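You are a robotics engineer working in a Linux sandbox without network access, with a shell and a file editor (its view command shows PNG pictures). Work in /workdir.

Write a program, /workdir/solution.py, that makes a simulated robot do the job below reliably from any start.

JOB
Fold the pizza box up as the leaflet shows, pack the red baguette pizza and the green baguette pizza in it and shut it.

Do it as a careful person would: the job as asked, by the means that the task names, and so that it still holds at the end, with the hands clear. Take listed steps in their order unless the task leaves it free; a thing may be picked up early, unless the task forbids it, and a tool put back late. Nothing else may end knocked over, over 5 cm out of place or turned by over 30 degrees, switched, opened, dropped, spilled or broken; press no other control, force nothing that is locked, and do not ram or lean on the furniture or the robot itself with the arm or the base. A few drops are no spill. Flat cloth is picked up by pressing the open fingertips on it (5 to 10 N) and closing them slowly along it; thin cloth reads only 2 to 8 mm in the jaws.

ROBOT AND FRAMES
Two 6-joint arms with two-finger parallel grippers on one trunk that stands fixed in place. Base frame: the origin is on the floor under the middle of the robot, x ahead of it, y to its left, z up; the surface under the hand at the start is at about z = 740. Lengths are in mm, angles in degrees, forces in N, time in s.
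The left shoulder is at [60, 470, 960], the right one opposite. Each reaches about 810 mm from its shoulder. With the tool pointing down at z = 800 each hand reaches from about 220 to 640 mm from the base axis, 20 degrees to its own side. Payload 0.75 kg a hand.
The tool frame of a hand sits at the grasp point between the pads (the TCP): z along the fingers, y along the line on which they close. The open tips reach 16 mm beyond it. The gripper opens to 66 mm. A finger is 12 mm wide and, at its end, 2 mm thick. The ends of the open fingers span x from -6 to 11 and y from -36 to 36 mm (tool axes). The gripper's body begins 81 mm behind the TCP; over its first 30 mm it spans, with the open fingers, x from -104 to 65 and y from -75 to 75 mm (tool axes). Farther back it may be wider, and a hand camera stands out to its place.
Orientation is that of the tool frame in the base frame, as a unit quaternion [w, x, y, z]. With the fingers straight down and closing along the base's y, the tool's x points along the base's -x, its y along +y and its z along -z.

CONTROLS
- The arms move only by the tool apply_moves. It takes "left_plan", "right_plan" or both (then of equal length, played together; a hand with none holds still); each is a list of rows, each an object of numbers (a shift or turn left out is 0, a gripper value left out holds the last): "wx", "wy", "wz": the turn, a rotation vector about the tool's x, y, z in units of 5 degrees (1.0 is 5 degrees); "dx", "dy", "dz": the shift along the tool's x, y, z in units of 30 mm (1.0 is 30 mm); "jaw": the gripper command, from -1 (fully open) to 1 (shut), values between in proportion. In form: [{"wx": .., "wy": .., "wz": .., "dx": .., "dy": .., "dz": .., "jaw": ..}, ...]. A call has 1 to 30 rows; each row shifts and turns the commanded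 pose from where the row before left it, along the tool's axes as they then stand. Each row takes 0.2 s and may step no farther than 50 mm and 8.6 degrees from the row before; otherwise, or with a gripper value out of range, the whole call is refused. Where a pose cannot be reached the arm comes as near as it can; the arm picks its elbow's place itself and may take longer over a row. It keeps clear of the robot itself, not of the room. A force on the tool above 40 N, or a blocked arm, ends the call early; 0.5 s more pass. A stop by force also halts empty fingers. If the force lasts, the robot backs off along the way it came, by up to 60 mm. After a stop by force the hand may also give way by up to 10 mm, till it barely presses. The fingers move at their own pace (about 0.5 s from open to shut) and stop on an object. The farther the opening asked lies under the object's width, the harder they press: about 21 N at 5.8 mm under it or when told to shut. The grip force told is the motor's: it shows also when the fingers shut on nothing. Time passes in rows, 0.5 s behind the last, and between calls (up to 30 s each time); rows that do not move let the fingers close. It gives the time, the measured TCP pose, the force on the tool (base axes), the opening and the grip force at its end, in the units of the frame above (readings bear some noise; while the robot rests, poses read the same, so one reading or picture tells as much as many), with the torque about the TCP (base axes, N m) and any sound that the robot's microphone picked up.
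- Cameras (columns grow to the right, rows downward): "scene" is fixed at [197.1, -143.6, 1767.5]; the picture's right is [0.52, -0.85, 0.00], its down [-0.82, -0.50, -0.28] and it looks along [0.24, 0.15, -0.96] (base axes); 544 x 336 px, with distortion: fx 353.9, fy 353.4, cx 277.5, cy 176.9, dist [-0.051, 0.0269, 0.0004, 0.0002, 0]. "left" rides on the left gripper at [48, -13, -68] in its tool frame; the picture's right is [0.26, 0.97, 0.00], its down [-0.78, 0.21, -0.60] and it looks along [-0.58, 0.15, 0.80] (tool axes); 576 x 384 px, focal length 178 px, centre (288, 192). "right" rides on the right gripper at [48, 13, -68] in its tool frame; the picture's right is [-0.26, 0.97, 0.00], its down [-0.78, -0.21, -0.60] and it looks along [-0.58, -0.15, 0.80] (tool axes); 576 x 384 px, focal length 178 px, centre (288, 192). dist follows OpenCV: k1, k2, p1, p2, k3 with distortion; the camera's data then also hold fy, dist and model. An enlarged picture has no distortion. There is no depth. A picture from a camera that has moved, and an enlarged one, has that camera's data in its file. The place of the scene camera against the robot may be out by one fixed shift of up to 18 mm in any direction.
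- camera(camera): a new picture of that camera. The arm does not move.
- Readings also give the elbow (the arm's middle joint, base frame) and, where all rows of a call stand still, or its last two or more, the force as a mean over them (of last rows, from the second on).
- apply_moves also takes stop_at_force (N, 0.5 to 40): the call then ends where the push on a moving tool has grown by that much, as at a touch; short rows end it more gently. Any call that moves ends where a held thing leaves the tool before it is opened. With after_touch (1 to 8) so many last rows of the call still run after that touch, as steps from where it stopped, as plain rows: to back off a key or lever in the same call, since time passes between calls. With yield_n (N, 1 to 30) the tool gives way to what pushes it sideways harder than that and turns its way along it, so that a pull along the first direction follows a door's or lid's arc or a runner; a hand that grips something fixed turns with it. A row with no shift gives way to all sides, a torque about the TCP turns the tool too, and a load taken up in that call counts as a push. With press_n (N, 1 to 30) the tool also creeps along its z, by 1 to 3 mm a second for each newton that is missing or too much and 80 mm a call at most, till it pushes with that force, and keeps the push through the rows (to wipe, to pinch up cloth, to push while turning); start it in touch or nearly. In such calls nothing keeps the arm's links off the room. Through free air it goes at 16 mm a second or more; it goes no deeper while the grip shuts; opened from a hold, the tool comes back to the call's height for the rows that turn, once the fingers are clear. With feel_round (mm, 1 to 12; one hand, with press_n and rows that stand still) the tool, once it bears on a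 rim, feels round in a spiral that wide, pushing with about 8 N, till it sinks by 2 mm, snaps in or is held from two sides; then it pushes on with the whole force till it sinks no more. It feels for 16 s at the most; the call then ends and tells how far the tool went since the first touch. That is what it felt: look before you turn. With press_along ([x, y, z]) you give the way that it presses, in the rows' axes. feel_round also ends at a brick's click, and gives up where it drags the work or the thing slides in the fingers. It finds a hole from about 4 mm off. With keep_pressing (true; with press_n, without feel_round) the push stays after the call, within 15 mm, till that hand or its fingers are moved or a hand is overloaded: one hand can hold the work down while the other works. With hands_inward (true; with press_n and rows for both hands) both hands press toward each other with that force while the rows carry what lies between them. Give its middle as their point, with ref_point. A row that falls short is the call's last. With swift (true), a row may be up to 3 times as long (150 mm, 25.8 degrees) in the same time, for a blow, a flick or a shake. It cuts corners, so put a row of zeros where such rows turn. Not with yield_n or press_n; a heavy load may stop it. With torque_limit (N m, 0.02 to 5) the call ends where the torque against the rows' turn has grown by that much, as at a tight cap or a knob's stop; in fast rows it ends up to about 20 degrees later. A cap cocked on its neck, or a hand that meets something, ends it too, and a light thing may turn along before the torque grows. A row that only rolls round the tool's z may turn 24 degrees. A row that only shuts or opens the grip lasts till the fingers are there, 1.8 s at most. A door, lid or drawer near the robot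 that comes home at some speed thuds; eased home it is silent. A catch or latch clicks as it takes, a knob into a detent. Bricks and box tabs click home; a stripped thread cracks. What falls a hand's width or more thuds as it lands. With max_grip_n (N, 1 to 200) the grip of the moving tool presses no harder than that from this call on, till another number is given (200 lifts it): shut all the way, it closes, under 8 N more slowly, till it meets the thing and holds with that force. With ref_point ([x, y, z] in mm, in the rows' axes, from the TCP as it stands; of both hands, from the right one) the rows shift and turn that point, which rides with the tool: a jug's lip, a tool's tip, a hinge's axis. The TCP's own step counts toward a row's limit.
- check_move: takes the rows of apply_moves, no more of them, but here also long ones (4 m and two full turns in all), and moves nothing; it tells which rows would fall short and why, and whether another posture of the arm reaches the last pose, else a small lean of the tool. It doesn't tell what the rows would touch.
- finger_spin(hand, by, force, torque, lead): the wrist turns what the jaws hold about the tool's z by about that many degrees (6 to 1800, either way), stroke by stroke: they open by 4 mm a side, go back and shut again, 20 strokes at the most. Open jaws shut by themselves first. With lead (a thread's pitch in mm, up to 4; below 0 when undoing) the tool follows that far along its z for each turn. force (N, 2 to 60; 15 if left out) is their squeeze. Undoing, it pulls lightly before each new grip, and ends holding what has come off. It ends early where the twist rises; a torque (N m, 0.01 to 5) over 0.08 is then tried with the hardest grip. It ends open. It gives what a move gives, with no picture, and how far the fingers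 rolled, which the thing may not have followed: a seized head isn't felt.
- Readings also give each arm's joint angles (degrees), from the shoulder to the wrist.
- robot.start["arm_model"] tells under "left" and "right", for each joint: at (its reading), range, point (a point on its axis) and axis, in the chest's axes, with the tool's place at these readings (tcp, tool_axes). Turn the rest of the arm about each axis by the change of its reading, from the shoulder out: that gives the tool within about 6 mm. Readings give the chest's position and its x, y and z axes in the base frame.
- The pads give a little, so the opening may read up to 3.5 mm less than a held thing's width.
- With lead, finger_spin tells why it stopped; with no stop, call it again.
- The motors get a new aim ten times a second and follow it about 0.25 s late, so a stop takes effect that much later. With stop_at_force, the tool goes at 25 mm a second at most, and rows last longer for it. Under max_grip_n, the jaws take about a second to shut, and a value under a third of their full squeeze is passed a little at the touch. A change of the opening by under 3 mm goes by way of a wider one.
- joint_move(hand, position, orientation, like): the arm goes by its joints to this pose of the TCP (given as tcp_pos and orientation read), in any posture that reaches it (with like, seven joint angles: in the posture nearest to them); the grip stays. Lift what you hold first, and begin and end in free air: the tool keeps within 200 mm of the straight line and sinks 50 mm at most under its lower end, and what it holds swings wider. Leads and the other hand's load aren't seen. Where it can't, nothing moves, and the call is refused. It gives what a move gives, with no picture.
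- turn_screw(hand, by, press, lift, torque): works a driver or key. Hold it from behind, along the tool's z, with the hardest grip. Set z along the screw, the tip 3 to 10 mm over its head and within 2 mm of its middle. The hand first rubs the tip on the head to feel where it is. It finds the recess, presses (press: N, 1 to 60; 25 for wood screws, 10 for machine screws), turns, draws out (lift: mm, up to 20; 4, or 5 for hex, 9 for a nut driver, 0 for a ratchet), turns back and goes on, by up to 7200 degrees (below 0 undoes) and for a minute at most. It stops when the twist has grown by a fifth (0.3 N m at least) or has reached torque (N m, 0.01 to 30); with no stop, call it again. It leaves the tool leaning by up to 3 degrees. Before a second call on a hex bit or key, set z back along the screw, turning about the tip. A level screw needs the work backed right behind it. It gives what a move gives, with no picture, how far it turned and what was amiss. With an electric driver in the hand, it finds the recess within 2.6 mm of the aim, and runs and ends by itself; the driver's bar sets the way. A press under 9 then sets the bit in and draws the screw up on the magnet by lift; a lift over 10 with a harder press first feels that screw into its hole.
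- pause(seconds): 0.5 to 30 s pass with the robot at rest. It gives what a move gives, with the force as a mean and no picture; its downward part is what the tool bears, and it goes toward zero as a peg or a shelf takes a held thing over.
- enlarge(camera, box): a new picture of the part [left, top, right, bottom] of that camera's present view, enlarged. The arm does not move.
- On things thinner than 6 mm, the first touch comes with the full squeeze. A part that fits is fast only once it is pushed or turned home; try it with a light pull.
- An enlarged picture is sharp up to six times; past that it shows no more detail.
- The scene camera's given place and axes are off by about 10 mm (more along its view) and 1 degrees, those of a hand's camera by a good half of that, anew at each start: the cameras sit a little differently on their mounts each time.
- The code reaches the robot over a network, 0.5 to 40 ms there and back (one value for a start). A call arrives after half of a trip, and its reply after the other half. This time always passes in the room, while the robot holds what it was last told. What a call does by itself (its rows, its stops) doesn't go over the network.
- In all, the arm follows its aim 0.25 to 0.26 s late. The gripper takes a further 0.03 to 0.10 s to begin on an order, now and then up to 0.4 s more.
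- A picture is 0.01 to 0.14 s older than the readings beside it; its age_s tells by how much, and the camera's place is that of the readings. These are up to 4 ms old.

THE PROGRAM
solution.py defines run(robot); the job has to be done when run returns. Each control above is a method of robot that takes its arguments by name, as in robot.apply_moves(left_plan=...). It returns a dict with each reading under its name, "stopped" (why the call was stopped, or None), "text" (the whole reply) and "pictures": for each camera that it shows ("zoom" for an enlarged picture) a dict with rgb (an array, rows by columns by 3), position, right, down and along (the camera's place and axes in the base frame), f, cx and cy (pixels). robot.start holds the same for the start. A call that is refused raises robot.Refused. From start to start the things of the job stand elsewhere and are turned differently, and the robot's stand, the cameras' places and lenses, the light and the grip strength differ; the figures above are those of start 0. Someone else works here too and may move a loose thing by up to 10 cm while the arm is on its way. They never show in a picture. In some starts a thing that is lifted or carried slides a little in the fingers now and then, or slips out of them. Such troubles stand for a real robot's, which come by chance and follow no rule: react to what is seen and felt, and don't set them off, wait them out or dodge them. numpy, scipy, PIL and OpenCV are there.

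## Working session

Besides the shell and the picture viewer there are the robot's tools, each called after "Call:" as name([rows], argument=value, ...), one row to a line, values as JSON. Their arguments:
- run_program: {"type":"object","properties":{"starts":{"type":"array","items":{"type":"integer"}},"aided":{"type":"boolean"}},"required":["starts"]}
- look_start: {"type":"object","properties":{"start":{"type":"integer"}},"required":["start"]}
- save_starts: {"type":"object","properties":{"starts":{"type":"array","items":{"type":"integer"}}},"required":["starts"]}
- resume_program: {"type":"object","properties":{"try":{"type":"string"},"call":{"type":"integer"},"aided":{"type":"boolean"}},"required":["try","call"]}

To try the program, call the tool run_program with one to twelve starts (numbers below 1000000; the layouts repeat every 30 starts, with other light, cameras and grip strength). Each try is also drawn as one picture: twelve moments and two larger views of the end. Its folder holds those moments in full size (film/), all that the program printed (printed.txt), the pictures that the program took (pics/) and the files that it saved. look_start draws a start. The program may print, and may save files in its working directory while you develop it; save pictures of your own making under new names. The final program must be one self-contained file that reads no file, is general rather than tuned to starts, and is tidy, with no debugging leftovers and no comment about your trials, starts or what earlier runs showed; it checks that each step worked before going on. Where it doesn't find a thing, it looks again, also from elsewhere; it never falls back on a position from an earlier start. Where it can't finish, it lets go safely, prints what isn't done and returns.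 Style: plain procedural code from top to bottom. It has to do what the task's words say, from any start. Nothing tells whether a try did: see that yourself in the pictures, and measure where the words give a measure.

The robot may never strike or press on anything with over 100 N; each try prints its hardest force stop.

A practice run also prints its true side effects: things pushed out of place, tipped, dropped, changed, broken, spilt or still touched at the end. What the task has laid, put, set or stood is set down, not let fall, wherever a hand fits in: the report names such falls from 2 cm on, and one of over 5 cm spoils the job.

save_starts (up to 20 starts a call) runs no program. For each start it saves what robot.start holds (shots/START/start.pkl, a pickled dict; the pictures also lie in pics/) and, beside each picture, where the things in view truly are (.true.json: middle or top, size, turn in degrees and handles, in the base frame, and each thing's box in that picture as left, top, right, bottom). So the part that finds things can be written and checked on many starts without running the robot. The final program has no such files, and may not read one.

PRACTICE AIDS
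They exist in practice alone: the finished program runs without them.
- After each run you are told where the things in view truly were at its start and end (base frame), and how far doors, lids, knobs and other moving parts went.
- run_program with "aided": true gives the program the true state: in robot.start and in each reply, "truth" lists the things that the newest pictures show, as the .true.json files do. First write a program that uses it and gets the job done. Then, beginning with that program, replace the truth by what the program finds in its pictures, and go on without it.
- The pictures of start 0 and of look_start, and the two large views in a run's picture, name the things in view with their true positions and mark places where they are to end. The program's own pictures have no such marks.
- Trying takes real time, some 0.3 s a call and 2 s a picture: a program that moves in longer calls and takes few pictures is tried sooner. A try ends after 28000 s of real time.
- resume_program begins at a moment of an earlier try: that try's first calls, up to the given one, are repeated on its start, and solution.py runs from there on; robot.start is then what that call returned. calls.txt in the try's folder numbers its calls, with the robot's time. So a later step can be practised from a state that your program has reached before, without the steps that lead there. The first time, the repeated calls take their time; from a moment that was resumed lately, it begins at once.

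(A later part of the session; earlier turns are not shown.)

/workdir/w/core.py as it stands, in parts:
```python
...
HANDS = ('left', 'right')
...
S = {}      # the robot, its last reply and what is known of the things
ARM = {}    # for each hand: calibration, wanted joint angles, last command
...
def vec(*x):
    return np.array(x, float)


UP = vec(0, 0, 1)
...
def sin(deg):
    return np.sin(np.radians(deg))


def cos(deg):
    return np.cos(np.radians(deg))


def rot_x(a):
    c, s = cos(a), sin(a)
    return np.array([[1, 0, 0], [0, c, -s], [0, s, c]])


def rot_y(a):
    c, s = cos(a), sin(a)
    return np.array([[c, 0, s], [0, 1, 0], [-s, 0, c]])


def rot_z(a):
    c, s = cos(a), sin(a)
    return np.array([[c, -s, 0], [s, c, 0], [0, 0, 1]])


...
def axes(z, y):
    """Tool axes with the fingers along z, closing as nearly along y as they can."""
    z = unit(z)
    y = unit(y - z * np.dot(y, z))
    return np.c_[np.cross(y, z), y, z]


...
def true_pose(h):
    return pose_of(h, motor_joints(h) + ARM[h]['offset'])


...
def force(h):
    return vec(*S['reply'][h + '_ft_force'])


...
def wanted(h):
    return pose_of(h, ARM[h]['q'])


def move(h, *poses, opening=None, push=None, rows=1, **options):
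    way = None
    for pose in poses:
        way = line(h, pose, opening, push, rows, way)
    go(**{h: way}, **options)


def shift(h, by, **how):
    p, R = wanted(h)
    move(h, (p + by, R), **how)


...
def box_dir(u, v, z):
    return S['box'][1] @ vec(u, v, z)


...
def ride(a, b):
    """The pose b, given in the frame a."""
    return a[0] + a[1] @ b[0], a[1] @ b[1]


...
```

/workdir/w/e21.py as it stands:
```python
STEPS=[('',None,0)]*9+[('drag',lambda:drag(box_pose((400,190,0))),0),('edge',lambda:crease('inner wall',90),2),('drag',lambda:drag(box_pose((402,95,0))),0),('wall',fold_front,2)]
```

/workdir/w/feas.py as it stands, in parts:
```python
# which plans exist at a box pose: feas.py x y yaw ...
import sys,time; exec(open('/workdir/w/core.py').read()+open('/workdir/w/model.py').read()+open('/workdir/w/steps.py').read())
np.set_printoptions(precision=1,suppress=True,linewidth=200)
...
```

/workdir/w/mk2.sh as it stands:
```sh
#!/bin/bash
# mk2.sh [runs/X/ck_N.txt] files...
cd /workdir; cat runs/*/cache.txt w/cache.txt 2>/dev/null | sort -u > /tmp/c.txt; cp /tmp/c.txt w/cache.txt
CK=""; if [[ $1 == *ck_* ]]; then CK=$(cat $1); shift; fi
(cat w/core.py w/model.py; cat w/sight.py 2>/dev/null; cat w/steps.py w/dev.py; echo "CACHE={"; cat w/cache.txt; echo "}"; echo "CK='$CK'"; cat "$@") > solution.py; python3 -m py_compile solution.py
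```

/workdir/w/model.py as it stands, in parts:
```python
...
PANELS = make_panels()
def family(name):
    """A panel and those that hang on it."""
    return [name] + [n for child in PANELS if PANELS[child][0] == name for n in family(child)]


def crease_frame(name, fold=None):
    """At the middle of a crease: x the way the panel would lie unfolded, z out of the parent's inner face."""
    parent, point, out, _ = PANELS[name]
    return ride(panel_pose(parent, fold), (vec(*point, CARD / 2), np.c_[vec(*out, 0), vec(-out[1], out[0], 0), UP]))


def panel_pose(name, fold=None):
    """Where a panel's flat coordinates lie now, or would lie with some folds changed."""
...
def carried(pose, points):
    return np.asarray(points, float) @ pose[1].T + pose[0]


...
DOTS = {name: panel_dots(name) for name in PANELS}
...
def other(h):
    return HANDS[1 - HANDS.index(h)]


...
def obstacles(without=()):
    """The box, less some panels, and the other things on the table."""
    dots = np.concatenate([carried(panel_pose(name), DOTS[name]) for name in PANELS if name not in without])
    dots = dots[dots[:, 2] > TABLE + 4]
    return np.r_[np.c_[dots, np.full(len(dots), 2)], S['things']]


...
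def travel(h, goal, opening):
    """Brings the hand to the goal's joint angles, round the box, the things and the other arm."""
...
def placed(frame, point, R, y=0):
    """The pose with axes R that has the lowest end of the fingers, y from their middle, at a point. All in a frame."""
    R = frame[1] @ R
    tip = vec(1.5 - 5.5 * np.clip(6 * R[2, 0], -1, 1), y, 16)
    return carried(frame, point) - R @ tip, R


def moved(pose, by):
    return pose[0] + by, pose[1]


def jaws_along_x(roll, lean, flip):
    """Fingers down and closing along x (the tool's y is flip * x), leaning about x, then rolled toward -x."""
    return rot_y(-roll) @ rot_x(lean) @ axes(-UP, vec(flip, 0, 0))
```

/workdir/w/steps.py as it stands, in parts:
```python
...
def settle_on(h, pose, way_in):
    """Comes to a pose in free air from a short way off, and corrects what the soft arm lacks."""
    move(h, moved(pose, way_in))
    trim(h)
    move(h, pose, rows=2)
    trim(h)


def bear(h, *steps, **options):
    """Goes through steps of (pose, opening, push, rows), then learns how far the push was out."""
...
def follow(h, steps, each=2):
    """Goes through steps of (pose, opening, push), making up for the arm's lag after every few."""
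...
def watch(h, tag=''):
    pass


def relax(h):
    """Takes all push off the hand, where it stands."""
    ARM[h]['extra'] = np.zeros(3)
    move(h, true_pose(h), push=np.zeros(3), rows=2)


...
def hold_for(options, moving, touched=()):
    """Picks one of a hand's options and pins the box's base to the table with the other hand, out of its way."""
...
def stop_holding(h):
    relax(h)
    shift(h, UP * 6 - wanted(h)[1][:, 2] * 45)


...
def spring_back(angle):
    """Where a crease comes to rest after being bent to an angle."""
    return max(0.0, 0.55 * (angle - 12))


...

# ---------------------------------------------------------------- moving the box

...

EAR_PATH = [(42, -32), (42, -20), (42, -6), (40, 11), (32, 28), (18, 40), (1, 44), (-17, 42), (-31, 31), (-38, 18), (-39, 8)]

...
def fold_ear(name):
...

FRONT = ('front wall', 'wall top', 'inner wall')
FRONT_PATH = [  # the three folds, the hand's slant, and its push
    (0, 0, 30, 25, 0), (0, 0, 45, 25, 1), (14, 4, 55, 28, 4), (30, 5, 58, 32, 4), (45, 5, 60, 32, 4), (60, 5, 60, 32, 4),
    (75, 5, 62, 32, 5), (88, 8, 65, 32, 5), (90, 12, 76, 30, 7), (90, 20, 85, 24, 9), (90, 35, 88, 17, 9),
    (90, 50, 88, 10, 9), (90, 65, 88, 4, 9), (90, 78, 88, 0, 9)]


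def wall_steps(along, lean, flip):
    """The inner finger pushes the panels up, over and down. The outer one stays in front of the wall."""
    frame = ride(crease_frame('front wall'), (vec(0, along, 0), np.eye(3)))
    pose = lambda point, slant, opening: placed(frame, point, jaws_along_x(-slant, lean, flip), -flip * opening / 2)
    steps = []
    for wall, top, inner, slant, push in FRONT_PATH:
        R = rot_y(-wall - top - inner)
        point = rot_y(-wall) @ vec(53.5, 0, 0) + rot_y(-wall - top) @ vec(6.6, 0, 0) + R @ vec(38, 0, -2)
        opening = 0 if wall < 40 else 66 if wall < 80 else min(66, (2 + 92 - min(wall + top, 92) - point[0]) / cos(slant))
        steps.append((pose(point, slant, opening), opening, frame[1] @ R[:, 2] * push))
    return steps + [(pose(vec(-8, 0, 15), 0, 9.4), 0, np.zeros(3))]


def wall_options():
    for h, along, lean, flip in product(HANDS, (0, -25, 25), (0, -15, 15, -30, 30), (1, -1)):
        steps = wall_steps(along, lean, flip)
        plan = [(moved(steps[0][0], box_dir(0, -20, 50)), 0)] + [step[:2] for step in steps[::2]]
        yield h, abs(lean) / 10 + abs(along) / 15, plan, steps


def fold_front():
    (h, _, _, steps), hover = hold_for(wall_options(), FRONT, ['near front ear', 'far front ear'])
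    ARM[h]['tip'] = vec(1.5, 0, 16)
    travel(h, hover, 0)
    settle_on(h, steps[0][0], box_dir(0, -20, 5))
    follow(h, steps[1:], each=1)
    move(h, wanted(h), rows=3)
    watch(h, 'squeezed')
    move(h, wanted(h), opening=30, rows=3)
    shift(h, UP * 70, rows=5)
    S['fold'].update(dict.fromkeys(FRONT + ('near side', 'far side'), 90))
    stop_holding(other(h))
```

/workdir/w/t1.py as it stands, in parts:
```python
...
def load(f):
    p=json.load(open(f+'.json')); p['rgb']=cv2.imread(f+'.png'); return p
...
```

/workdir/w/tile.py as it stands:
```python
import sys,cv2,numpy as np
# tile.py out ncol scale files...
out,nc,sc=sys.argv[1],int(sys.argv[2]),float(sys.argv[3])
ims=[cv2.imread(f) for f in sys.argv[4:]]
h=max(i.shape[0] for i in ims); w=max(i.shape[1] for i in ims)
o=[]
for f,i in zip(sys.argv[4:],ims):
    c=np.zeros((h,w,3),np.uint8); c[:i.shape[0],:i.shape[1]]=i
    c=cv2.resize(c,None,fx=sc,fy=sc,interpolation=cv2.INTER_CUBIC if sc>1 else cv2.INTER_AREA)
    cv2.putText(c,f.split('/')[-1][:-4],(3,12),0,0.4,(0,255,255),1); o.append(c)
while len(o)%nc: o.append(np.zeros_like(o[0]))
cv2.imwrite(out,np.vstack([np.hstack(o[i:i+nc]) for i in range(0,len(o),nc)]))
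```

Call:
resume_program(try="044_start22", call=230, aided=true)

```text
start 22: the program ran to its end; ended at 412 s after 49 calls; force stops 0; side effects: none; picture: runs/047_start22/film.png
truly, at the start (base frame, mm): pizza box middle [382.0, 96.0, 741.0], turned 2.0 degrees; red baguette pizza middle [612.0, -184.0, 761.0], turned -52.0 degrees; pizza box inside top [382.0, 98.0, 743.0], turned 2.0 degrees; green baguette pizza middle [573.0, -129.0, 761.0], turned -57.0 degrees; pizza box left back ear middle [260.0, 215.0, 741.0], turned to 0.0 degrees (shut 90.0, open 0.0); pizza box left side middle [264.0, 92.0, 741.0], turned to -0.0 degrees (shut 90.0, open 0.0); pizza box back wall middle [378.0, 219.0, 741.0], turned to -0.0 degrees (shut 90.0, open 0.0); pizza box left lid wing middle [267.0, 337.0, 741.0], turned to 0.0 degrees (shut 90.0, open 0.0); pizza box lid middle [375.0, 337.0, 741.0], turned to 0.0 degrees (shut 90.0, open 0.0); pizza box right back ear middle [496.0, 222.0, 741.0], turned to 0.0 degrees (shut 90.0, open 0.0); pizza box right side middle [500.0, 99.0, 741.0], turned to 0.0 degrees (shut 90.0, open 0.0); pizza box left front ear middle [267.0, -30.0, 741.0], turned to -0.0 degrees (shut 90.0, open 0.0); pizza box front wall middle [385.0, -27.0, 741.0], turned to -0.0 degrees (shut 90.0, open 0.0); pizza box wall top middle [386.0, -57.0, 741.0], turned to -0.0 degrees (shut 90.0, open 0.0); pizza box right lid wing middle [483.0, 344.0, 741.0], turned to 0.0 degrees (shut 90.0, open 0.0); pizza box inner wall middle [387.0, -87.0, 741.0], turned to -0.0 degrees (shut 90.0, open 0.0)
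truly, at the end (base frame, mm): pizza box middle [401.0, 192.0, 742.0], turned 0.0 degrees; red baguette pizza middle [612.0, -184.0, 761.0], turned -52.0 degrees; pizza box inside top [401.0, 193.0, 743.0], turned 0.0 degrees; green baguette pizza middle [573.0, -129.0, 761.0], turned -57.0 degrees; red napkin middle [386.0, -402.0, 757.0], its own corners [[403.0, -472.0, 741.0], [484.0, -377.0, 764.0], [423.0, -279.0, 741.0], [307.0, -412.0, 741.0]], 34% lying open; pizza box left lid wing middle [292.0, 436.0, 742.0], turned to 0.4 degrees (shut 90.0, open 0.0); pizza box left back ear middle [327.0, 287.0, 777.0], turned to 85.5 degrees (shut 90.0, open 0.0); pizza box lid middle [400.0, 433.0, 741.0], turned to 0.0 degrees (shut 90.0, open 0.0); pizza box lid flap middle [400.0, 546.0, 742.0], turned to 0.1 degrees (shut 90.0, open 0.0); pizza box back wall middle [400.0, 315.0, 742.0], turned to -0.0 degrees (shut 90.0, open 0.0); pizza box right back ear middle [483.0, 288.0, 780.0], turned to 83.7 degrees (shut 90.0, open 0.0); pizza box right lid wing middle [508.0, 437.0, 742.0], turned to 0.2 degrees (shut 90.0, open 0.0); pizza box left side middle [300.0, 191.0, 766.0], turned to 69.6 degrees (shut 90.0, open 0.0); brown pot lid middle [441.0, 652.0, 747.0], turned 90.0 degrees; yellow dish cloth middle [614.0, -403.0, 754.0], its own corners [[714.0, -404.0, 751.0], [663.0, -365.0, 741.0], [511.0, -377.0, 741.0], [633.0, -517.0, 742.0]], 37% lying open; pizza box right side middle [507.0, 192.0, 763.0], turned to 55.5 degrees (shut 90.0, open 0.0)
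truly, parts that move: pizza box left back ear turns from 90 (shut) to 0 (open) degrees: 0 at the start, 0 to 86.5 on the way, 85.5 at the end; pizza box left side turns from 90 (shut) to 0 (open) degrees: -0 at the start, -0 to 69.8 on the way, 69.6 at the end; pizza box back wall turns from 90 (shut) to 0 (open) degrees: -0 at the start, -0.1 to 0.1 on the way, -0 at the end; pizza box left lid wing turns from 90 (shut) to 0 (open) degrees: 0 at the start, 0 to 0.4 on the way, 0.4 at the end; pizza box lid turns from 90 (shut) to 0 (open) degrees: 0 at the start, 0 to 0.1 on the way, 0 at the end; pizza box right back ear turns from 90 (shut) to 0 (open) degrees: 0 at the start, 0 to 84.5 on the way, 83.7 at the end; pizza box right side turns from 90 (shut) to 0 (open) degrees: 0 at the start, 0 to 55.5 on the way, 55.5 at the end; pizza box left front ear turns from 90 (shut) to 0 (open) degrees: -0 at the start, -0 to 87.5 on the way, 86.9 at the end
  l landed 0 -1 50 0,-156,3 e -1,0,0 f -3,4,17 o 63,1 ns=70 fs=56 nfe=88 ffe=87 nbe=86 fbe=84 I=7
  l press 0,-156,3 e -1,0,0 f -4,-1,24 o 62,0 
  l grip 0,-150,3 e 0,-2,0 f 2,-11,22 o 54,18 
  l 8 -1,-147,3 e 0,-5,1 f 2,-10,26 o 54,16 I=16
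  l 22 0,-147,3 e 0,-5,1 f -1,-7,27 o 53,15 T=5 I=29
  l 38 0,-147,3 e -1,-5,1 f -1,-5,26 o 52,15 I=45
  l 50 1,-147,2 e -1,-4,1 f -1,-8,27 o 47,18 T=1 I=59
  l back 2,-152,3 e -3,-4,0 f -2,4,12 o 60,0 I=27
  l press 2,-152,3 e -3,-4,0 f -1,-3,20 o 61,1 
  l grip 1,-145,3 e -2,-7,0 f 4,-11,16 o 42,12 T=-1
  l 8 1,-141,2 e -2,-5,0 f 3,-9,18 o 41,11 I=38
  l 22 1,-142,1 e -2,-5,0 f -1,-4,21 o 41,12 I=52
  l 38 2,-141,0 e -2,-5,0 f -3,-2,23 o 40,12 T=1 I=67
  l 50 2,-141,-1 e -2,-5,0 f -4,0,28 o 39,12 I=81
  l back 3,-148,3 e -4,-8,0 f -1,3,11 o 60,0 I=42
  l 36 5,-171,4 e 0,5,1 f 3,-5,1 o 41,0 
  l 42 5,-170,5 e -1,3,2 f 2,-3,-2 o 33,0 I=44
  l 55 5,-166,11 e 0,2,2 f 3,-5,0 o 21,1 T=3 I=56
  l shut 7,-166,13 e -3,0,-2 f 1,1,3 o 4,4 T=7 I=76
LOOK edge 277 [401, 192, 742] 0.0 ns=70 fs=56 nfe=87? ffe=86? nbe=86 fbe=84 T=7? I=76?
  [ck step 11 call 278]
EXC ValueError('need at least one array to concatenate') [('<lambda>', 1146), ('drag', 949), ('choose', 686), ('ranked', 677), ('obstacles', 642)]
[401, 192, 742] 0.0 ns=70 fs=56 nfe=87? ffe=86? nbe=86 fbe=84 T=7? I=76?
```

```bash
cd /workdir && python3 - <<'EOF'
s=open('w/model.py').read()
s=s.replace("    dots = np.concatenate([carried(panel_pose(name), DOTS[name]) for name in PANELS if name not in without])\n","    dots = np.concatenate([carried(panel_pose(n), DOTS[n]) for n in PANELS if n == 'base' or n not in without])\n")
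open('w/model.py','w').write(s)
EOF
w/mk2.sh runs/047_start22/ck_278.txt w/e21.py
```

```text
(no output)
```

Call:
resume_program(try="047_start22", call=278, aided=true)

```text
start 22: the program ran to its end; ended at 476 s after 59 calls; force stops 0; side effects: none; picture: runs/048_start22/film.png
truly, at the start (base frame, mm): pizza box middle [382.0, 96.0, 741.0], turned 2.0 degrees; red baguette pizza middle [612.0, -184.0, 761.0], turned -52.0 degrees; pizza box inside top [382.0, 98.0, 743.0], turned 2.0 degrees; green baguette pizza middle [573.0, -129.0, 761.0], turned -57.0 degrees; pizza box left back ear middle [260.0, 215.0, 741.0], turned to 0.0 degrees (shut 90.0, open 0.0); pizza box left side middle [264.0, 92.0, 741.0], turned to -0.0 degrees (shut 90.0, open 0.0); pizza box back wall middle [378.0, 219.0, 741.0], turned to -0.0 degrees (shut 90.0, open 0.0); pizza box left lid wing middle [267.0, 337.0, 741.0], turned to 0.0 degrees (shut 90.0, open 0.0); pizza box lid middle [375.0, 337.0, 741.0], turned to 0.0 degrees (shut 90.0, open 0.0); pizza box right back ear middle [496.0, 222.0, 741.0], turned to 0.0 degrees (shut 90.0, open 0.0); pizza box right side middle [500.0, 99.0, 741.0], turned to 0.0 degrees (shut 90.0, open 0.0); pizza box left front ear middle [267.0, -30.0, 741.0], turned to -0.0 degrees (shut 90.0, open 0.0); pizza box front wall middle [385.0, -27.0, 741.0], turned to -0.0 degrees (shut 90.0, open 0.0); pizza box wall top middle [386.0, -57.0, 741.0], turned to -0.0 degrees (shut 90.0, open 0.0); pizza box right lid wing middle [483.0, 344.0, 741.0], turned to 0.0 degrees (shut 90.0, open 0.0); pizza box inner wall middle [387.0, -87.0, 741.0], turned to -0.0 degrees (shut 90.0, open 0.0)
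truly, at the end (base frame, mm): pizza box middle [405.0, 98.0, 741.0], turned 1.0 degrees; red baguette pizza middle [612.0, -184.0, 761.0], turned -52.0 degrees; pizza box inside top [405.0, 100.0, 743.0], turned 1.0 degrees; green baguette pizza middle [573.0, -129.0, 761.0], turned -57.0 degrees; red napkin middle [386.0, -402.0, 757.0], its own corners [[403.0, -472.0, 741.0], [484.0, -377.0, 764.0], [423.0, -279.0, 741.0], [307.0, -412.0, 741.0]], 34% lying open; pizza box lid flap middle [401.0, 453.0, 742.0], turned to 0.1 degrees (shut 90.0, open 0.0); pizza box left lid wing middle [294.0, 342.0, 742.0], turned to 0.4 degrees (shut 90.0, open 0.0); pizza box lid middle [402.0, 340.0, 741.0], turned to -0.0 degrees (shut 90.0, open 0.0); pizza box left back ear middle [329.0, 193.0, 777.0], turned to 85.5 degrees (shut 90.0, open 0.0); pizza box right lid wing middle [510.0, 344.0, 742.0], turned to 0.4 degrees (shut 90.0, open 0.0); pizza box back wall middle [403.0, 222.0, 741.0], turned to -0.0 degrees (shut 90.0, open 0.0); brown pot lid middle [441.0, 652.0, 747.0], turned 90.0 degrees; pizza box right back ear middle [486.0, 196.0, 780.0], turned to 83.6 degrees (shut 90.0, open 0.0); yellow dish cloth middle [614.0, -403.0, 754.0], its own corners [[714.0, -404.0, 751.0], [663.0, -365.0, 741.0], [511.0, -377.0, 741.0], [633.0, -517.0, 742.0]], 37% lying open; blue pot lid middle [536.0, 652.0, 747.0], turned 90.0 degrees; pizza box left side middle [303.0, 97.0, 766.0], turned to 68.1 degrees (shut 90.0, open 0.0)
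truly, parts that move: pizza box left back ear turns from 90 (shut) to 0 (open) degrees: 0 at the start, 0 to 86.5 on the way, 85.5 at the end; pizza box left side turns from 90 (shut) to 0 (open) degrees: -0 at the start, -0 to 89 on the way, 68.1 at the end; pizza box back wall turns from 90 (shut) to 0 (open) degrees: -0 at the start, -0.1 to 0.4 on the way, -0 at the end; pizza box left lid wing turns from 90 (shut) to 0 (open) degrees: 0 at the start, 0 to 0.4 on the way, 0.4 at the end; pizza box lid turns from 90 (shut) to 0 (open) degrees: 0 at the start, -0.2 to 0.1 on the way, -0 at the end; pizza box right back ear turns from 90 (shut) to 0 (open) degrees: 0 at the start, 0 to 84.5 on the way, 83.6 at the end; pizza box right side turns from 90 (shut) to 0 (open) degrees: 0 at the start, 0 to 55.6 on the way, 55.6 at the end; pizza box left front ear turns from 90 (shut) to 0 (open) degrees: -0 at the start, -0 to 87.5 on the way, 71.7 at the end
LOOK drag 288 [406, 97, 742] 1.0 ns=70 fs=56? nfe=87? ffe=86? nbe=86 fbe=84 T=7? I=76?
  [ck step 12 call 289]
  l holds 49,60,3 e 1,0,0 f 1,0,25 o 0,20 T=1
  r  -21,-185,27 e -4,0,-1 f 1,-3,0 o 0,20 I=55
  r  -27,-162,52 e 3,-6,0 f 1,-2,-1 o 0,20 F=10 T=7 I=67
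  r  -30,-143,69 e 5,-5,1 f 0,0,-1 o 0,20 F=0 T=-0 I=51
  r  -31,-151,62 e 6,-4,1 f 1,0,-1 o 66,0 I=42
  r  -26,-135,68 e 1,1,1 f -2,-2,2 o 66,0 
  r  -27,-112,64 e 2,2,3 f -2,-2,0 o 66,0 
  r  -23,-84,61 e -2,3,4 f -2,-3,2 o 43,0 
  r  -23,-84,45 e -2,6,7 f -1,-3,1 o 48,0 
  r  -21,-87,36 e -4,9,8 f -2,-2,1 o 45,0 
  r  -18,-88,32 e -6,9,3 f -2,-3,0 o 40,0 
  r  -20,-86,30 e -5,5,-1 f -2,-3,0 o 34,0 
  r  -19,-89,28 e -6,4,-4 f -2,-2,1 o 27,0 
  r  -20,-91,23 e -5,3,-4 f -3,-4,0 o 19,0 
  r  -36,-77,20 e 11,-16,-4 f 2,3,-2 o 0,20 
  r squeezed -35,-83,17 e 10,-10,-1 f 3,4,-2 o 0,20 ns=68 nfe=83
LOOK wall 336 [405, 98, 741] 1.0 ns=68 fs=56? nfe=83? ffe=86? nbe=86 fbe=84 I=42?
  [ck step 13 call 337]
```

```bash
cd /workdir && python3 - <<'EOF'
s=open('w/steps.py').read()
a=s.index("FRONT = ('front wall'"); 
s=s[:a]+'''FRONT = ('front wall', 'wall top', 'inner wall')
FRONT_PATH = [  # the three folds, the hand's slant, and its push
    (41, 0, 30, 32, 0), (45, 0, 45, 32, 1), (58, 2, 54, 32, 2), (72, 4, 62, 32, 3), (84, 7, 72, 32, 4),
    (90, 12, 80, 30, 6), (90, 22, 86, 24, 8), (90, 36, 88, 17, 9), (90, 50, 88, 10, 9), (90, 65, 88, 4, 9), (90, 78, 88, 0, 9)]


def raising_steps(frame, lean, flip):
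    """The outer finger slides under the lifted edge, swings the front wall up and lets it sink back."""
    pose = lambda x, z: placed(frame, vec(x, 0, z), jaws_along_x(-40, lean, flip), flip * 33)
    steps = [(pose(x, 0), 66, -frame[1][:, 0] * push) for x, push in ((85, 0), (66, 1), (55, 6))]
    for a in range(8, 95, 12):
        steps.append((pose(47 * cos(a) + 2, 47 * sin(a)), 66, frame[1] @ vec(-sin(max(a, 45)), 0, cos(max(a, 45))) * 8))
    return steps + [(pose(x, z), 66, np.zeros(3)) for x, z in ((25, 42), (50, 30), (75, 50), (90, 105))]


def wall_steps(frame, lean, flip):
    """The inner finger pushes the panels up, over and down. The outer one stays in front of the wall."""
    pose = lambda point, slant, opening: placed(frame, point, jaws_along_x(-slant, lean, flip), -flip * opening / 2)
    steps = []
    for wall, top, inner, slant, push in FRONT_PATH:
        R = rot_y(-wall - top - inner)
        point = rot_y(-wall) @ vec(53.5, 0, 0) + rot_y(-wall - top) @ vec(6.6, 0, 0) + R @ vec(32, 0, -2)
        opening = 0 if wall < 50 else min(66, (np.interp(wall + top, (60, 112), (70, 2)) - point[0]) / cos(slant))
        steps.append((pose(point, slant, opening), opening, frame[1] @ R[:, 2] * push))
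    return steps + [(pose(vec(-8, 0, 18), 0, 9.4), 0, np.zeros(3))]


def wall_options():
    for h, along, lean, flip in product(HANDS, (0, -18, 18), (0, -15, 15, -30, 30), (1, -1)):
        frame = ride(crease_frame('front wall'), (vec(0, along, 0), np.eye(3)))
        first, second = raising_steps(frame, lean, flip), wall_steps(frame, lean, flip)
        plan = [(moved(first[0][0], box_dir(0, -25, 60)), 66)] + [step[:2] for step in first[::3] + second[::2]]
        yield h, abs(lean) / 10 + abs(along) / 15, plan, (first, second)


def fold_front():
    (h, _, _, (first, second)), hover = hold_for(wall_options(), FRONT, ['near front ear', 'far front ear'])
    ARM[h]['tip'] = vec(1.5, 0, 16)
    travel(h, hover, 66)
    settle_on(h, moved(first[0][0], UP * 3), box_dir(0, -6, 6))
    follow(h, first[1:], each=2)
    move(h, moved(second[0][0], box_dir(0, -12, 25)), opening=0)
    settle_on(h, second[0][0], box_dir(0, -8, 5))
    follow(h, second[1:], each=1)
    move(h, wanted(h), rows=3)
    watch(h, 'squeezed')
    move(h, wanted(h), opening=30, rows=3)
    shift(h, UP * 70, rows=5)
    S['fold'].update(dict.fromkeys(FRONT + ('near side', 'far side'), 90))
    stop_holding(other(h))
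'''
open('w/steps.py','w').write(s)
EOF
w/mk2.sh runs/048_start22/ck_289.txt w/e21.py
```

```text
(no output)
```

Call:
resume_program(try="048_start22", call=289, aided=true)

```text
start 22: the program ran to its end; ended at 469 s after 45 calls; force stops 1, the hardest at 43 N; side effects: pizza box is still touched; pizza box roll is still touched; pizza box inner is still touched; picture: runs/049_start22/film.png
truly, at the start (base frame, mm): pizza box middle [382.0, 96.0, 741.0], turned 2.0 degrees; red baguette pizza middle [612.0, -184.0, 761.0], turned -52.0 degrees; pizza box inside top [382.0, 98.0, 743.0], turned 2.0 degrees; green baguette pizza middle [573.0, -129.0, 761.0], turned -57.0 degrees; pizza box left back ear middle [260.0, 215.0, 741.0], turned to 0.0 degrees (shut 90.0, open 0.0); pizza box left side middle [264.0, 92.0, 741.0], turned to -0.0 degrees (shut 90.0, open 0.0); pizza box back wall middle [378.0, 219.0, 741.0], turned to -0.0 degrees (shut 90.0, open 0.0); pizza box left lid wing middle [267.0, 337.0, 741.0], turned to 0.0 degrees (shut 90.0, open 0.0); pizza box lid middle [375.0, 337.0, 741.0], turned to 0.0 degrees (shut 90.0, open 0.0); pizza box right back ear middle [496.0, 222.0, 741.0], turned to 0.0 degrees (shut 90.0, open 0.0); pizza box right side middle [500.0, 99.0, 741.0], turned to 0.0 degrees (shut 90.0, open 0.0); pizza box left front ear middle [267.0, -30.0, 741.0], turned to -0.0 degrees (shut 90.0, open 0.0); pizza box front wall middle [385.0, -27.0, 741.0], turned to -0.0 degrees (shut 90.0, open 0.0); pizza box wall top middle [386.0, -57.0, 741.0], turned to -0.0 degrees (shut 90.0, open 0.0); pizza box right lid wing middle [483.0, 344.0, 741.0], turned to 0.0 degrees (shut 90.0, open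 0.0); pizza box inner wall middle [387.0, -87.0, 741.0], turned to -0.0 degrees (shut 90.0, open 0.0)
truly, at the end (base frame, mm): pizza box middle [407.0, 100.0, 741.0], turned 0.0 degrees; red baguette pizza middle [612.0, -184.0, 761.0], turned -52.0 degrees; pizza box inside top [407.0, 101.0, 743.0], turned 0.0 degrees; green baguette pizza middle [573.0, -129.0, 761.0], turned -57.0 degrees; pizza box inner wall middle [408.0, 37.0, 803.0], turned to 68.8 degrees (shut 90.0, open 0.0); pizza box wall top middle [408.0, 10.0, 798.0], turned to 9.9 degrees (shut 90.0, open 0.0); pizza box right back ear middle [481.0, 197.0, 777.0], turned to 83.6 degrees (shut 90.0, open 0.0); pizza box front wall middle [408.0, 6.0, 768.0], turned to 96.0 degrees (shut 90.0, open 0.0); pizza box left front ear middle [331.0, 22.0, 774.0], turned to 122.1 degrees (shut 90.0, open 0.0); pizza box back wall middle [407.0, 223.0, 742.0], turned to 0.2 degrees (shut 90.0, open 0.0); pizza box right side middle [509.0, 100.0, 766.0], turned to 67.6 degrees (shut 90.0, open 0.0); pizza box right front ear middle [488.0, 25.0, 775.0], turned to 127.5 degrees (shut 90.0, open 0.0); pizza box left back ear middle [335.0, 195.0, 776.0], turned to 85.4 degrees (shut 90.0, open 0.0); pizza box left side middle [307.0, 99.0, 767.0], turned to 71.8 degrees (shut 90.0, open 0.0); pizza box lid middle [406.0, 341.0, 742.0], turned to -0.2 degrees (shut 90.0, open 0.0); pizza box right lid wing middle [514.0, 345.0, 742.0], turned to 0.4 degrees (shut 90.0, open 0.0)
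truly, parts that move: pizza box left back ear turns from 90 (shut) to 0 (open) degrees: 0 at the start, 0 to 85.5 on the way, 85.4 at the end; pizza box left side turns from 90 (shut) to 0 (open) degrees: -0 at the start, -0 to 89 on the way, 71.8 at the end; pizza box back wall turns from 90 (shut) to 0 (open) degrees: -0 at the start, -0 to 0.4 on the way, 0.2 at the end; pizza box left lid wing turns from 90 (shut) to 0 (open) degrees: 0 at the start, 0 to 0.4 on the way, 0.4 at the end; pizza box lid turns from 90 (shut) to 0 (open) degrees: 0 at the start, -0.2 to 0 on the way, -0.2 at the end; pizza box right back ear turns from 90 (shut) to 0 (open) degrees: 0 at the start, 0 to 83.7 on the way, 83.6 at the end; pizza box right side turns from 90 (shut) to 0 (open) degrees: 0 at the start, 0 to 67.9 on the way, 67.6 at the end; pizza box left front ear turns from 90 (shut) to 0 (open) degrees: -0 at the start, -0 to 123.4 on the way, 122.1 at the end
  l holds 49,60,3 e 1,0,0 f -1,1,22 o 0,21 T=1
  r  -19,-128,22 e 1,1,1 f -1,-8,1 o 66,0 F=4 I=44
  r  -18,-112,44 e 0,-5,-5 f 1,-4,-4 o 66,0 F=32 I=41
  r  -19,-103,55 e 1,-4,0 f 2,-1,-6 o 66,0 F=47
  r  -22,-87,70 e 4,-4,-3 f -2,-4,-1 o 66,0 F=72
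  r  -22,-70,71 e 4,-2,-1 f -1,-6,3 o 66,0 nfe=96 ffe=100 F=92
  r  -17,-128,43 e -1,7,10 f 2,2,-2 o 66,0 nfe=88 ffe=87 F=43
  r  -17,-164,125 e -1,2,3 f 2,3,-1 o 66,0 
  r  -20,-140,77 e 2,-1,-1 f -1,-3,1 o 0,20 F=47
  r  -20,-138,69 e 2,-3,-1 f 0,0,3 o 59,0 F=61 I=50
  r  -19,-119,64 e 1,0,1 f -1,-3,3 o 63,0 F=73 T=5 I=59
  r  -19,-98,56 e 1,-1,0 f -3,-3,5 o 63,1 fs=60 nfe=96 ffe=104 F=86 T=6 I=66
  r  -19,-84,52 e 1,-4,-4 f -3,-1,11 o 57,3 ns=72 fs=63 nfe=112 ffe=122 F=96
  r  -19,-76,57 e 1,-4,-11 f -7,-5,18 o 40,3 nfe=115 ffe=126 T=9
  r  -18,-74,58 e 0,-7,-19 f -10,-7,28 o 36,2 fs=66 ffe=128 T=12 I=64
  r  -18,-73,60 e 0,-10,-26 f -13,-7,34 o 33,6 ns=74 nfe=118 ffe=129 I=65
   STOP 469.1 stopped in row 2 (right hand): the force on the tool passed its limit at 43 N (the reading
EXC Trouble('the arm stopped: stopped in row 2 (right hand): the force on the tool passed its limit at 43 N (the readings are from after the stop); the commanded pose is now the measured one') [('fold_front', 1046), ('follow', 767), ('go', 213)]
[407, 100, 741] 0.0 ns=72 fs=68 nfe=122 ffe=128 nbe=85 fbe=84 F=96 T=10 I=69
```

```bash
cd /workdir
ls runs/04[01]_start22/ck_*; grep -h "ck step" runs/04[01]_start22/printed.txt; python3 - <<'EOF'
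s=open('/workdir/w/steps.py').read()
a=s.index("# ---------------------------------------------------------------- moving the box")
s=s[:a]+'''def flattening_pose(frame, R, angle):
    return placed(frame, vec(45 * cos(angle) + 6 * sin(angle), 0, 45 * sin(angle) + 1.5), R)


def flattening_options(name):
    for h, along, out, lean, roll in product(HANDS, (0, -40, 40), (0, 15), (0, -20, 20, -35, 35), (0, 90, 180, 270)):
        frame = ride(crease_frame(name), (vec(0, along, 0), np.eye(3)))
        R = rot_y(out) @ rot_x(lean) @ axes(-UP, rot_z(roll)[:, 1])
        first = flattening_pose(frame, R, 45)
        plan = [(moved(first, UP * 45), 0), (first, 0)] + [(flattening_pose(frame, R, a), 0) for a in (110, 165)]
        yield h, abs(lean) / 10 + abs(along) / 30 + (15 - out) / 15, plan, (frame, R)


def flatten(name):
    """Presses a creased panel nearly flat onto its neighbour, so that it stays upright afterwards."""
    (h, _, _, (frame, R)), hover = hold_for(flattening_options(name), family(name))
    ARM[h]['tip'] = vec(1.5, 0, 16)
    travel(h, hover, 0)
    pose, normal = lambda a: flattening_pose(frame, R, a), lambda a: frame[1] @ vec(-sin(a), 0, cos(a))
    settle_on(h, pose(45), UP * 20)
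    follow(h, [(pose(a), 0, normal(a) * (a - 45) / 13) for a in range(60, 136, 15)], each=3)
    angle = 135
    for push in (16, 24, 29, 30, 30, 30, 30, 30):
        bear(h, (pose(angle + 3), None, normal(angle) * push, 3))
        angle = 180 - np.degrees(np.arcsin(np.clip((true_pose(h)[0] - pose(180)[0])[2] / 45, 0, 0.8)))
        watch(h, angle)
        if angle > 166:
            break
    relax(h)
    move(h, pose(135), pose(105), pose(75), pose(60), moved(pose(60), UP * 40))
    S['fold'].update(dict.fromkeys(family(name), -38))
    S['fold'][name] = spring_back(angle)
    stop_holding(other(h))


'''+s[a:]
s=s.replace("EAR_PATH = [(42, -32), (42, -20), (42, -6),","EAR_PATH = [(24, -52), (32, -38), (39, -22), (42, -6),")
open('/workdir/w/steps.py','w').write(s)
EOF
```

```text
runs/040_start22/ck_111.txt
runs/040_start22/ck_53.txt
runs/040_start22/ck_6.txt
runs/040_start22/ck_64.txt
runs/041_start22/ck_100.txt
runs/041_start22/ck_116.txt
runs/041_start22/ck_50.txt
runs/041_start22/ck_6.txt
runs/041_start22/ck_61.txt
  [ck step 0 call 6]
  [ck step 1 call 53]
  [ck step 2 call 64]
  [ck step 3 call 111]
  [ck step 0 call 6]
  [ck step 1 call 50]
  [ck step 2 call 61]
  [ck step 3 call 100]
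  [ck step 4 call 116]
```

```bash
cd /workdir && cat > w/e21.py <<'EOF'
STEPS=[('',None,0)]*3+[('flat far',lambda:flatten('far side'),2),('flat near',lambda:flatten('near side'),2),('fbe',lambda:fold_ear('far back ear'),2),('ffe',lambda:fold_ear('far front ear'),2)]
EOF
w/mk2.sh runs/041_start22/ck_100.txt w/e21.py
```

```text
(no output)
```

Call:
resume_program(try="041_start22", call=100, aided=true)

```text
start 22: the program ran to its end; ended at 168 s after 20 calls; force stops 1, the hardest at 40 N; side effects: pizza box right side is still touched; picture: runs/050_start22/film.png
truly, at the start (base frame, mm): pizza box middle [382.0, 96.0, 741.0], turned 2.0 degrees; red baguette pizza middle [612.0, -184.0, 761.0], turned -52.0 degrees; pizza box inside top [382.0, 98.0, 743.0], turned 2.0 degrees; green baguette pizza middle [573.0, -129.0, 761.0], turned -57.0 degrees; pizza box left back ear middle [260.0, 215.0, 741.0], turned to 0.0 degrees (shut 90.0, open 0.0); pizza box left side middle [264.0, 92.0, 741.0], turned to -0.0 degrees (shut 90.0, open 0.0); pizza box back wall middle [378.0, 219.0, 741.0], turned to -0.0 degrees (shut 90.0, open 0.0); pizza box left lid wing middle [267.0, 337.0, 741.0], turned to 0.0 degrees (shut 90.0, open 0.0); pizza box lid middle [375.0, 337.0, 741.0], turned to 0.0 degrees (shut 90.0, open 0.0); pizza box right back ear middle [496.0, 222.0, 741.0], turned to 0.0 degrees (shut 90.0, open 0.0); pizza box right side middle [500.0, 99.0, 741.0], turned to 0.0 degrees (shut 90.0, open 0.0); pizza box left front ear middle [267.0, -30.0, 741.0], turned to -0.0 degrees (shut 90.0, open 0.0); pizza box front wall middle [385.0, -27.0, 741.0], turned to -0.0 degrees (shut 90.0, open 0.0); pizza box wall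 top middle [386.0, -57.0, 741.0], turned to -0.0 degrees (shut 90.0, open 0.0); pizza box right lid wing middle [483.0, 344.0, 741.0], turned to 0.0 degrees (shut 90.0, open 0.0); pizza box inner wall middle [387.0, -87.0, 741.0], turned to -0.0 degrees (shut 90.0, open 0.0)
truly, at the end (base frame, mm): pizza box middle [383.0, 109.0, 741.0], turned 3.0 degrees; red baguette pizza middle [612.0, -184.0, 761.0], turned -52.0 degrees; pizza box inside top [383.0, 110.0, 743.0], turned 3.0 degrees; green baguette pizza middle [573.0, -129.0, 761.0], turned -57.0 degrees; pizza box right side middle [450.0, 112.0, 751.0], turned to 159.5 degrees (shut 90.0, open 0.0); pizza box right back ear middle [454.0, 214.0, 777.0], turned to -73.2 degrees (shut 90.0, open 0.0); pizza box left front ear middle [289.0, -19.0, 766.0], turned to -1.2 degrees (shut 90.0, open 0.0); pizza box left side middle [283.0, 103.0, 766.0], turned to 69.2 degrees (shut 90.0, open 0.0); pizza box front wall middle [390.0, -14.0, 742.0], turned to 1.0 degrees (shut 90.0, open 0.0); pizza box wall top middle [392.0, -44.0, 742.0], turned to -0.1 degrees (shut 90.0, open 0.0); pizza box back wall middle [377.0, 232.0, 742.0], turned to 0.1 degrees (shut 90.0, open 0.0); pizza box inner wall middle [393.0, -74.0, 743.0], turned to -0.1 degrees (shut 90.0, open 0.0); pizza box right front ear middle [465.0, 11.0, 777.0], turned to -72.9 degrees (shut 90.0, open 0.0); pizza box left back ear middle [276.0, 226.0, 766.0], turned to -1.2 degrees (shut 90.0, open 0.0); pizza box lid middle [371.0, 350.0, 742.0], turned to -0.2 degrees (shut 90.0, open 0.0); pizza box right lid wing middle [478.0, 359.0, 742.0], turned to 0.3 degrees (shut 90.0, open 0.0)
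truly, parts that move: pizza box left back ear turns from 90 (shut) to 0 (open) degrees: 0 at the start, -1.5 to 0.5 on the way, -1.2 at the end; pizza box left side turns from 90 (shut) to 0 (open) degrees: -0 at the start, -0 to 137 on the way, 69.2 at the end; pizza box back wall turns from 90 (shut) to 0 (open) degrees: -0 at the start, -0.4 to 0.4 on the way, 0.1 at the end; pizza box left lid wing turns from 90 (shut) to 0 (open) degrees: 0 at the start, 0 to 0.5 on the way, 0.5 at the end; pizza box lid turns from 90 (shut) to 0 (open) degrees: 0 at the start, -0.2 to 0.3 on the way, -0.2 at the end; pizza box right back ear turns from 90 (shut) to 0 (open) degrees: 0 at the start, -73.4 to 0.1 on the way, -73.2 at the end; pizza box right side turns from 90 (shut) to 0 (open) degrees: 0 at the start, 0 to 159.6 on the way, 159.5 at the end; pizza box left front ear turns from 90 (shut) to 0 (open) degrees: -0 at the start, -1.5 to 0.4 on the way, -1.2 at the end
  r holds -51,-55,3 e 1,0,2 f 0,2,21 o 0,18 ns=69 fs=69
  l  94,40,43 e 4,0,5 f 6,-2,0 o 0,20 fs=101
  l  65,40,35 e -1,-1,0 f 9,-3,3 o 0,20 fs=137 ffe=-5 fbe=-5
  l 140 59,43,32 e 3,-3,1 f 12,0,6 o 0,20 fs=143 ffe=-16 fbe=-16
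  l 147 55,43,27 e 4,-3,3 f 15,-1,14 o 0,21 fs=149 ffe=-34 fbe=-34
   STOP 167.8 stopped in row 3 (right hand): the force on the tool passed its limit at 40 N (the reading
EXC Trouble('the arm stopped: stopped in row 3 (right hand): the force on the tool passed its limit at 40 N (the readings are from after the stop); the commanded pose is now the measured one') [('<lambda>', 1192), ('flatten', 958), ('bear', 756), ('go', 213)]
[383, 109, 741] 3.0 ns=69 fs=160 ffe=-73 fbe=-73
```

```bash
cd /workdir && P=runs/050_start22/pics; python3 w/tile.py w/t.png 2 1 $(ls $P/*zoom.png | tail -2); python3 - <<'EOF'
import pickle,numpy as np
L=pickle.load(open('/workdir/runs/050_start22/log.pkl','rb'))
for a,r,b in L[-5:]: print([(np.round(r[h+'_tcp_pos']).tolist(),r[h+'_ft_force']) for h in ('left','right')],np.round(a['left'][1]))
print(L[-1][1]['stopped'])
EOF
```

```text
[([483.0, 150.0, 799.0], [6.0, -2.1, -0.3]), ([334.0, 51.0, 758.0], [-0.6, 0.8, 22.5])] [-3. -0.  0.]
[([455.0, 150.0, 791.0], [8.7, -2.8, 2.7]), ([334.0, 51.0, 758.0], [-0.4, 0.4, 22.3])] [-5. -0. -5.]
[([448.0, 152.0, 788.0], [11.9, -0.1, 6.3]), ([332.0, 51.0, 758.0], [-1.9, -0.5, 22.3])] [-11.  -0. -11.]
[([444.0, 153.0, 783.0], [15.4, -0.5, 14.3]), ([332.0, 51.0, 758.0], [-1.7, -0.5, 22.2])] [-15.  -0. -22.]
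[([438.0, 153.0, 776.0], [-1.0, 0.7, 5.8]), ([331.0, 51.0, 759.0], [-0.7, 0.0, 0.3])] [-15.  -1. -31.]
stopped in row 3 (right hand): the force on the tool passed its limit at 40 N (the readings are from after the stop); the commanded pose is now the measured one
```

View /workdir/w/t.png

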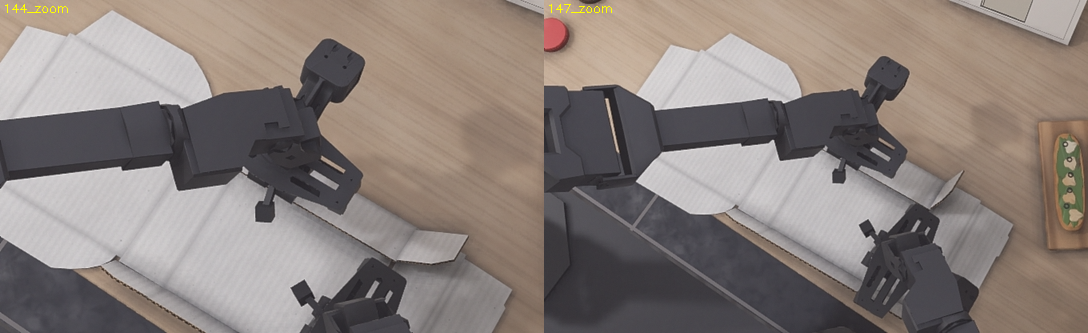

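```bash
cd /workdir && python3 - <<'EOF'
s=open('/workdir/w/steps.py').read()
s=s.replace("""    for push in (16, 24, 29, 30, 30, 30, 30, 30):
        bear(h, (pose(angle + 3), None, normal(angle) * push, 3))
""","""    for push in (18, 24, 27, 28, 28, 28, 28, 28):
        move(h, pose(angle + 2), push=normal(angle + 5) * push, rows=3)
        print(force(other(h)))
""")
s=s.replace("vec(45 * cos(angle) + 6 * sin(angle), 0, 45 * sin(angle) + 1.5)","vec(47 * cos(angle) + 5 * sin(angle), 0, 47 * sin(angle) + 1.5)").replace("[2] / 45, 0, 0.8)","[2] / 47, 0, 0.8)")
open('/workdir/w/steps.py','w').write(s)
EOF
w/mk2.sh runs/041_start22/ck_100.txt w/e21.py
```

```text
(no output)
```

Call:
resume_program(try="041_start22", call=100, aided=true)

```text
start 22: the program ran to its end; ended at 218 s after 65 calls; force stops 1, the hardest at 40 N; side effects: pizza box is still touched; pizza box left side is still touched; picture: runs/051_start22/film.png
truly, at the start (base frame, mm): pizza box middle [382.0, 96.0, 741.0], turned 2.0 degrees; red baguette pizza middle [612.0, -184.0, 761.0], turned -52.0 degrees; pizza box inside top [382.0, 98.0, 743.0], turned 2.0 degrees; green baguette pizza middle [573.0, -129.0, 761.0], turned -57.0 degrees; pizza box left back ear middle [260.0, 215.0, 741.0], turned to 0.0 degrees (shut 90.0, open 0.0); pizza box left side middle [264.0, 92.0, 741.0], turned to -0.0 degrees (shut 90.0, open 0.0); pizza box back wall middle [378.0, 219.0, 741.0], turned to -0.0 degrees (shut 90.0, open 0.0); pizza box left lid wing middle [267.0, 337.0, 741.0], turned to 0.0 degrees (shut 90.0, open 0.0); pizza box lid middle [375.0, 337.0, 741.0], turned to 0.0 degrees (shut 90.0, open 0.0); pizza box right back ear middle [496.0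, 222.0, 741.0], turned to 0.0 degrees (shut 90.0, open 0.0); pizza box right side middle [500.0, 99.0, 741.0], turned to 0.0 degrees (shut 90.0, open 0.0); pizza box left front ear middle [267.0, -30.0, 741.0], turned to -0.0 degrees (shut 90.0, open 0.0); pizza box front wall middle [385.0, -27.0, 741.0], turned to -0.0 degrees (shut 90.0, open 0.0); pizza box wall top middle [386.0, -57.0, 741.0], turned to -0.0 degrees (shut 90.0, open 0.0); pizza box right lid wing middle [483.0, 344.0, 741.0], turned to 0.0 degrees (shut 90.0, open 0.0); pizza box inner wall middle [387.0, -87.0, 741.0], turned to -0.0 degrees (shut 90.0, open 0.0)
truly, at the end (base frame, mm): pizza box middle [385.0, 110.0, 741.0], turned 3.0 degrees; red baguette pizza middle [612.0, -184.0, 761.0], turned -52.0 degrees; pizza box inside top [385.0, 112.0, 743.0], turned 3.0 degrees; green baguette pizza middle [573.0, -129.0, 761.0], turned -57.0 degrees; pizza box left side middle [318.0, 107.0, 751.0], turned to 159.7 degrees (shut 90.0, open 0.0); pizza box front wall middle [391.0, -13.0, 742.0], turned to 0.3 degrees (shut 90.0, open 0.0); pizza box right front ear middle [500.0, 2.0, 770.0], turned to -44.0 degrees (shut 90.0, open 0.0); pizza box right side middle [474.0, 115.0, 768.0], turned to 95.4 degrees (shut 90.0, open 0.0); pizza box left front ear middle [314.0, 6.0, 777.0], turned to -76.3 degrees (shut 90.0, open 0.0); pizza box wall top middle [393.0, -43.0, 742.0], turned to -0.1 degrees (shut 90.0, open 0.0); pizza box left back ear middle [303.0, 206.0, 777.0], turned to -76.4 degrees (shut 90.0, open 0.0); pizza box inner wall middle [394.0, -72.0, 742.0], turned to -0.1 degrees (shut 90.0, open 0.0); pizza box back wall middle [378.0, 234.0, 742.0], turned to 0.1 degrees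 (shut 90.0, open 0.0); pizza box right back ear middle [488.0, 230.0, 770.0], turned to -44.0 degrees (shut 90.0, open 0.0); pizza box lid middle [372.0, 351.0, 742.0], turned to -0.2 degrees (shut 90.0, open 0.0); serving board middle [593.0, -157.0, 746.0], turned -55.0 degrees
truly, parts that move: pizza box left back ear turns from 90 (shut) to 0 (open) degrees: 0 at the start, -78.9 to 0 on the way, -76.4 at the end; pizza box left side turns from 90 (shut) to 0 (open) degrees: -0 at the start, -0 to 162.3 on the way, 159.7 at the end; pizza box back wall turns from 90 (shut) to 0 (open) degrees: -0 at the start, -0.1 to 0.4 on the way, 0.1 at the end; pizza box left lid wing turns from 90 (shut) to 0 (open) degrees: 0 at the start, 0 to 0.5 on the way, 0.4 at the end; pizza box lid turns from 90 (shut) to 0 (open) degrees: 0 at the start, -0.4 to 0.1 on the way, -0.2 at the end; pizza box right back ear turns from 90 (shut) to 0 (open) degrees: 0 at the start, -78.9 to 0 on the way, -44 at the end; pizza box right side turns from 90 (shut) to 0 (open) degrees: 0 at the start, 0 to 162.3 on the way, 95.4 at the end; pizza box left front ear turns from 90 (shut) to 0 (open) degrees: -0 at the start, -78.9 to -0 on the way, -76.3 at the end
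  r holds -50,-55,3 e 0,0,2 f -1,1,18 o 0,18 ns=69 fs=69
  l  92,39,44 e 4,2,6 f 6,-2,0 o 0,20 fs=103
  l  64,40,36 e -2,0,0 f 9,-3,2 o 0,20 fs=138 ffe=-5 fbe=-5
[-2.9 -0.3 23. ]
  l 141 58,43,32 e 3,-3,3 f 12,0,6 o 0,20 fs=143 ffe=-18 fbe=-18
[-2.1  0.7 22.4]
  l 148 53,44,28 e 3,-3,3 f 14,-1,13 o 0,21 fs=150 ffe=-35 fbe=-35
[-1.7 -0.2 22.7]
  l 160 47,45,19 e 6,-5,7 f 14,-1,16 o 0,20 fs=161 ffe=-77 fbe=-77
[-0.3  1.3 18.4]
  l 162 47,45,18 e 1,-5,0 f 5,3,38 o 0,20 ffe=-79 fbe=-79
[-0.8  2.4 20.9]
  l 162 47,45,18 e 1,-5,-2 f 4,3,39 o 0,20 
[-1.   1.3 21.9]
  l 162 47,45,18 e 1,-5,-2 f 4,3,36 o 0,21 
[-1.9  0.7 20.7]
  l 162 47,45,18 e 1,-5,-2 f 4,3,36 o 0,20 
[-1.2  0.7 22.2]
  l 162 47,45,18 e 1,-5,-2 f 5,3,37 o 0,21 
LOOK flat far 137 [383, 109, 741] 3.0 ns=69 fs=162? ffe=-79? fbe=-44
  [ck step 4 call 138]
  r holds 50,-55,4 e 0,0,2 f 1,-1,22 o 0,21 fs=96 ffe=-44
  l  -85,0,53 e -6,0,-1 f -3,2,3 o 0,20 ns=102
  l  -56,0,37 e 0,0,0 f -5,3,6 o 0,20 ns=138 nfe=-4 nbe=-4
[ 2.4  1.8 19.8]
  l 142 -52,0,33 e -3,0,3 f -9,-1,9 o 0,20 ns=144 nfe=-18 nbe=-18
[ 1.1  2.2 20.2]
  l 150 -48,0,28 e -3,0,4 f -10,0,17 o 0,20 ns=151 nfe=-40 nbe=-39
[ 2.   0.6 20. ]
  l 162 -44,0,19 e -3,0,7 f -6,-4,16 o 0,20 ns=161 nfe=-77 nbe=-77
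[ 2.9  1.6 19.3]
  l 163 -44,0,18 e 1,0,-1 f -10,6,30 o 0,20 nfe=-79 nbe=-79
[ 3.   2.3 20.6]
  l 163 -44,0,18 e 1,0,-1 f -9,6,36 o 0,20 
   STOP 218.3 stopped in row 1 (left hand): the force on the tool passed its limit at 40 N (the readings
EXC Trouble('the arm stopped: stopped in row 1 (left hand): the force on the tool passed its limit at 40 N (the readings are from after the stop); the commanded pose is now the measured one') [('<lambda>', 1193), ('flatten', 958), ('move', 262), ('go', 213)]
[385, 110, 741] 3.0 ns=160 fs=95 nfe=-76 ffe=-44 nbe=-76 fbe=-44
```

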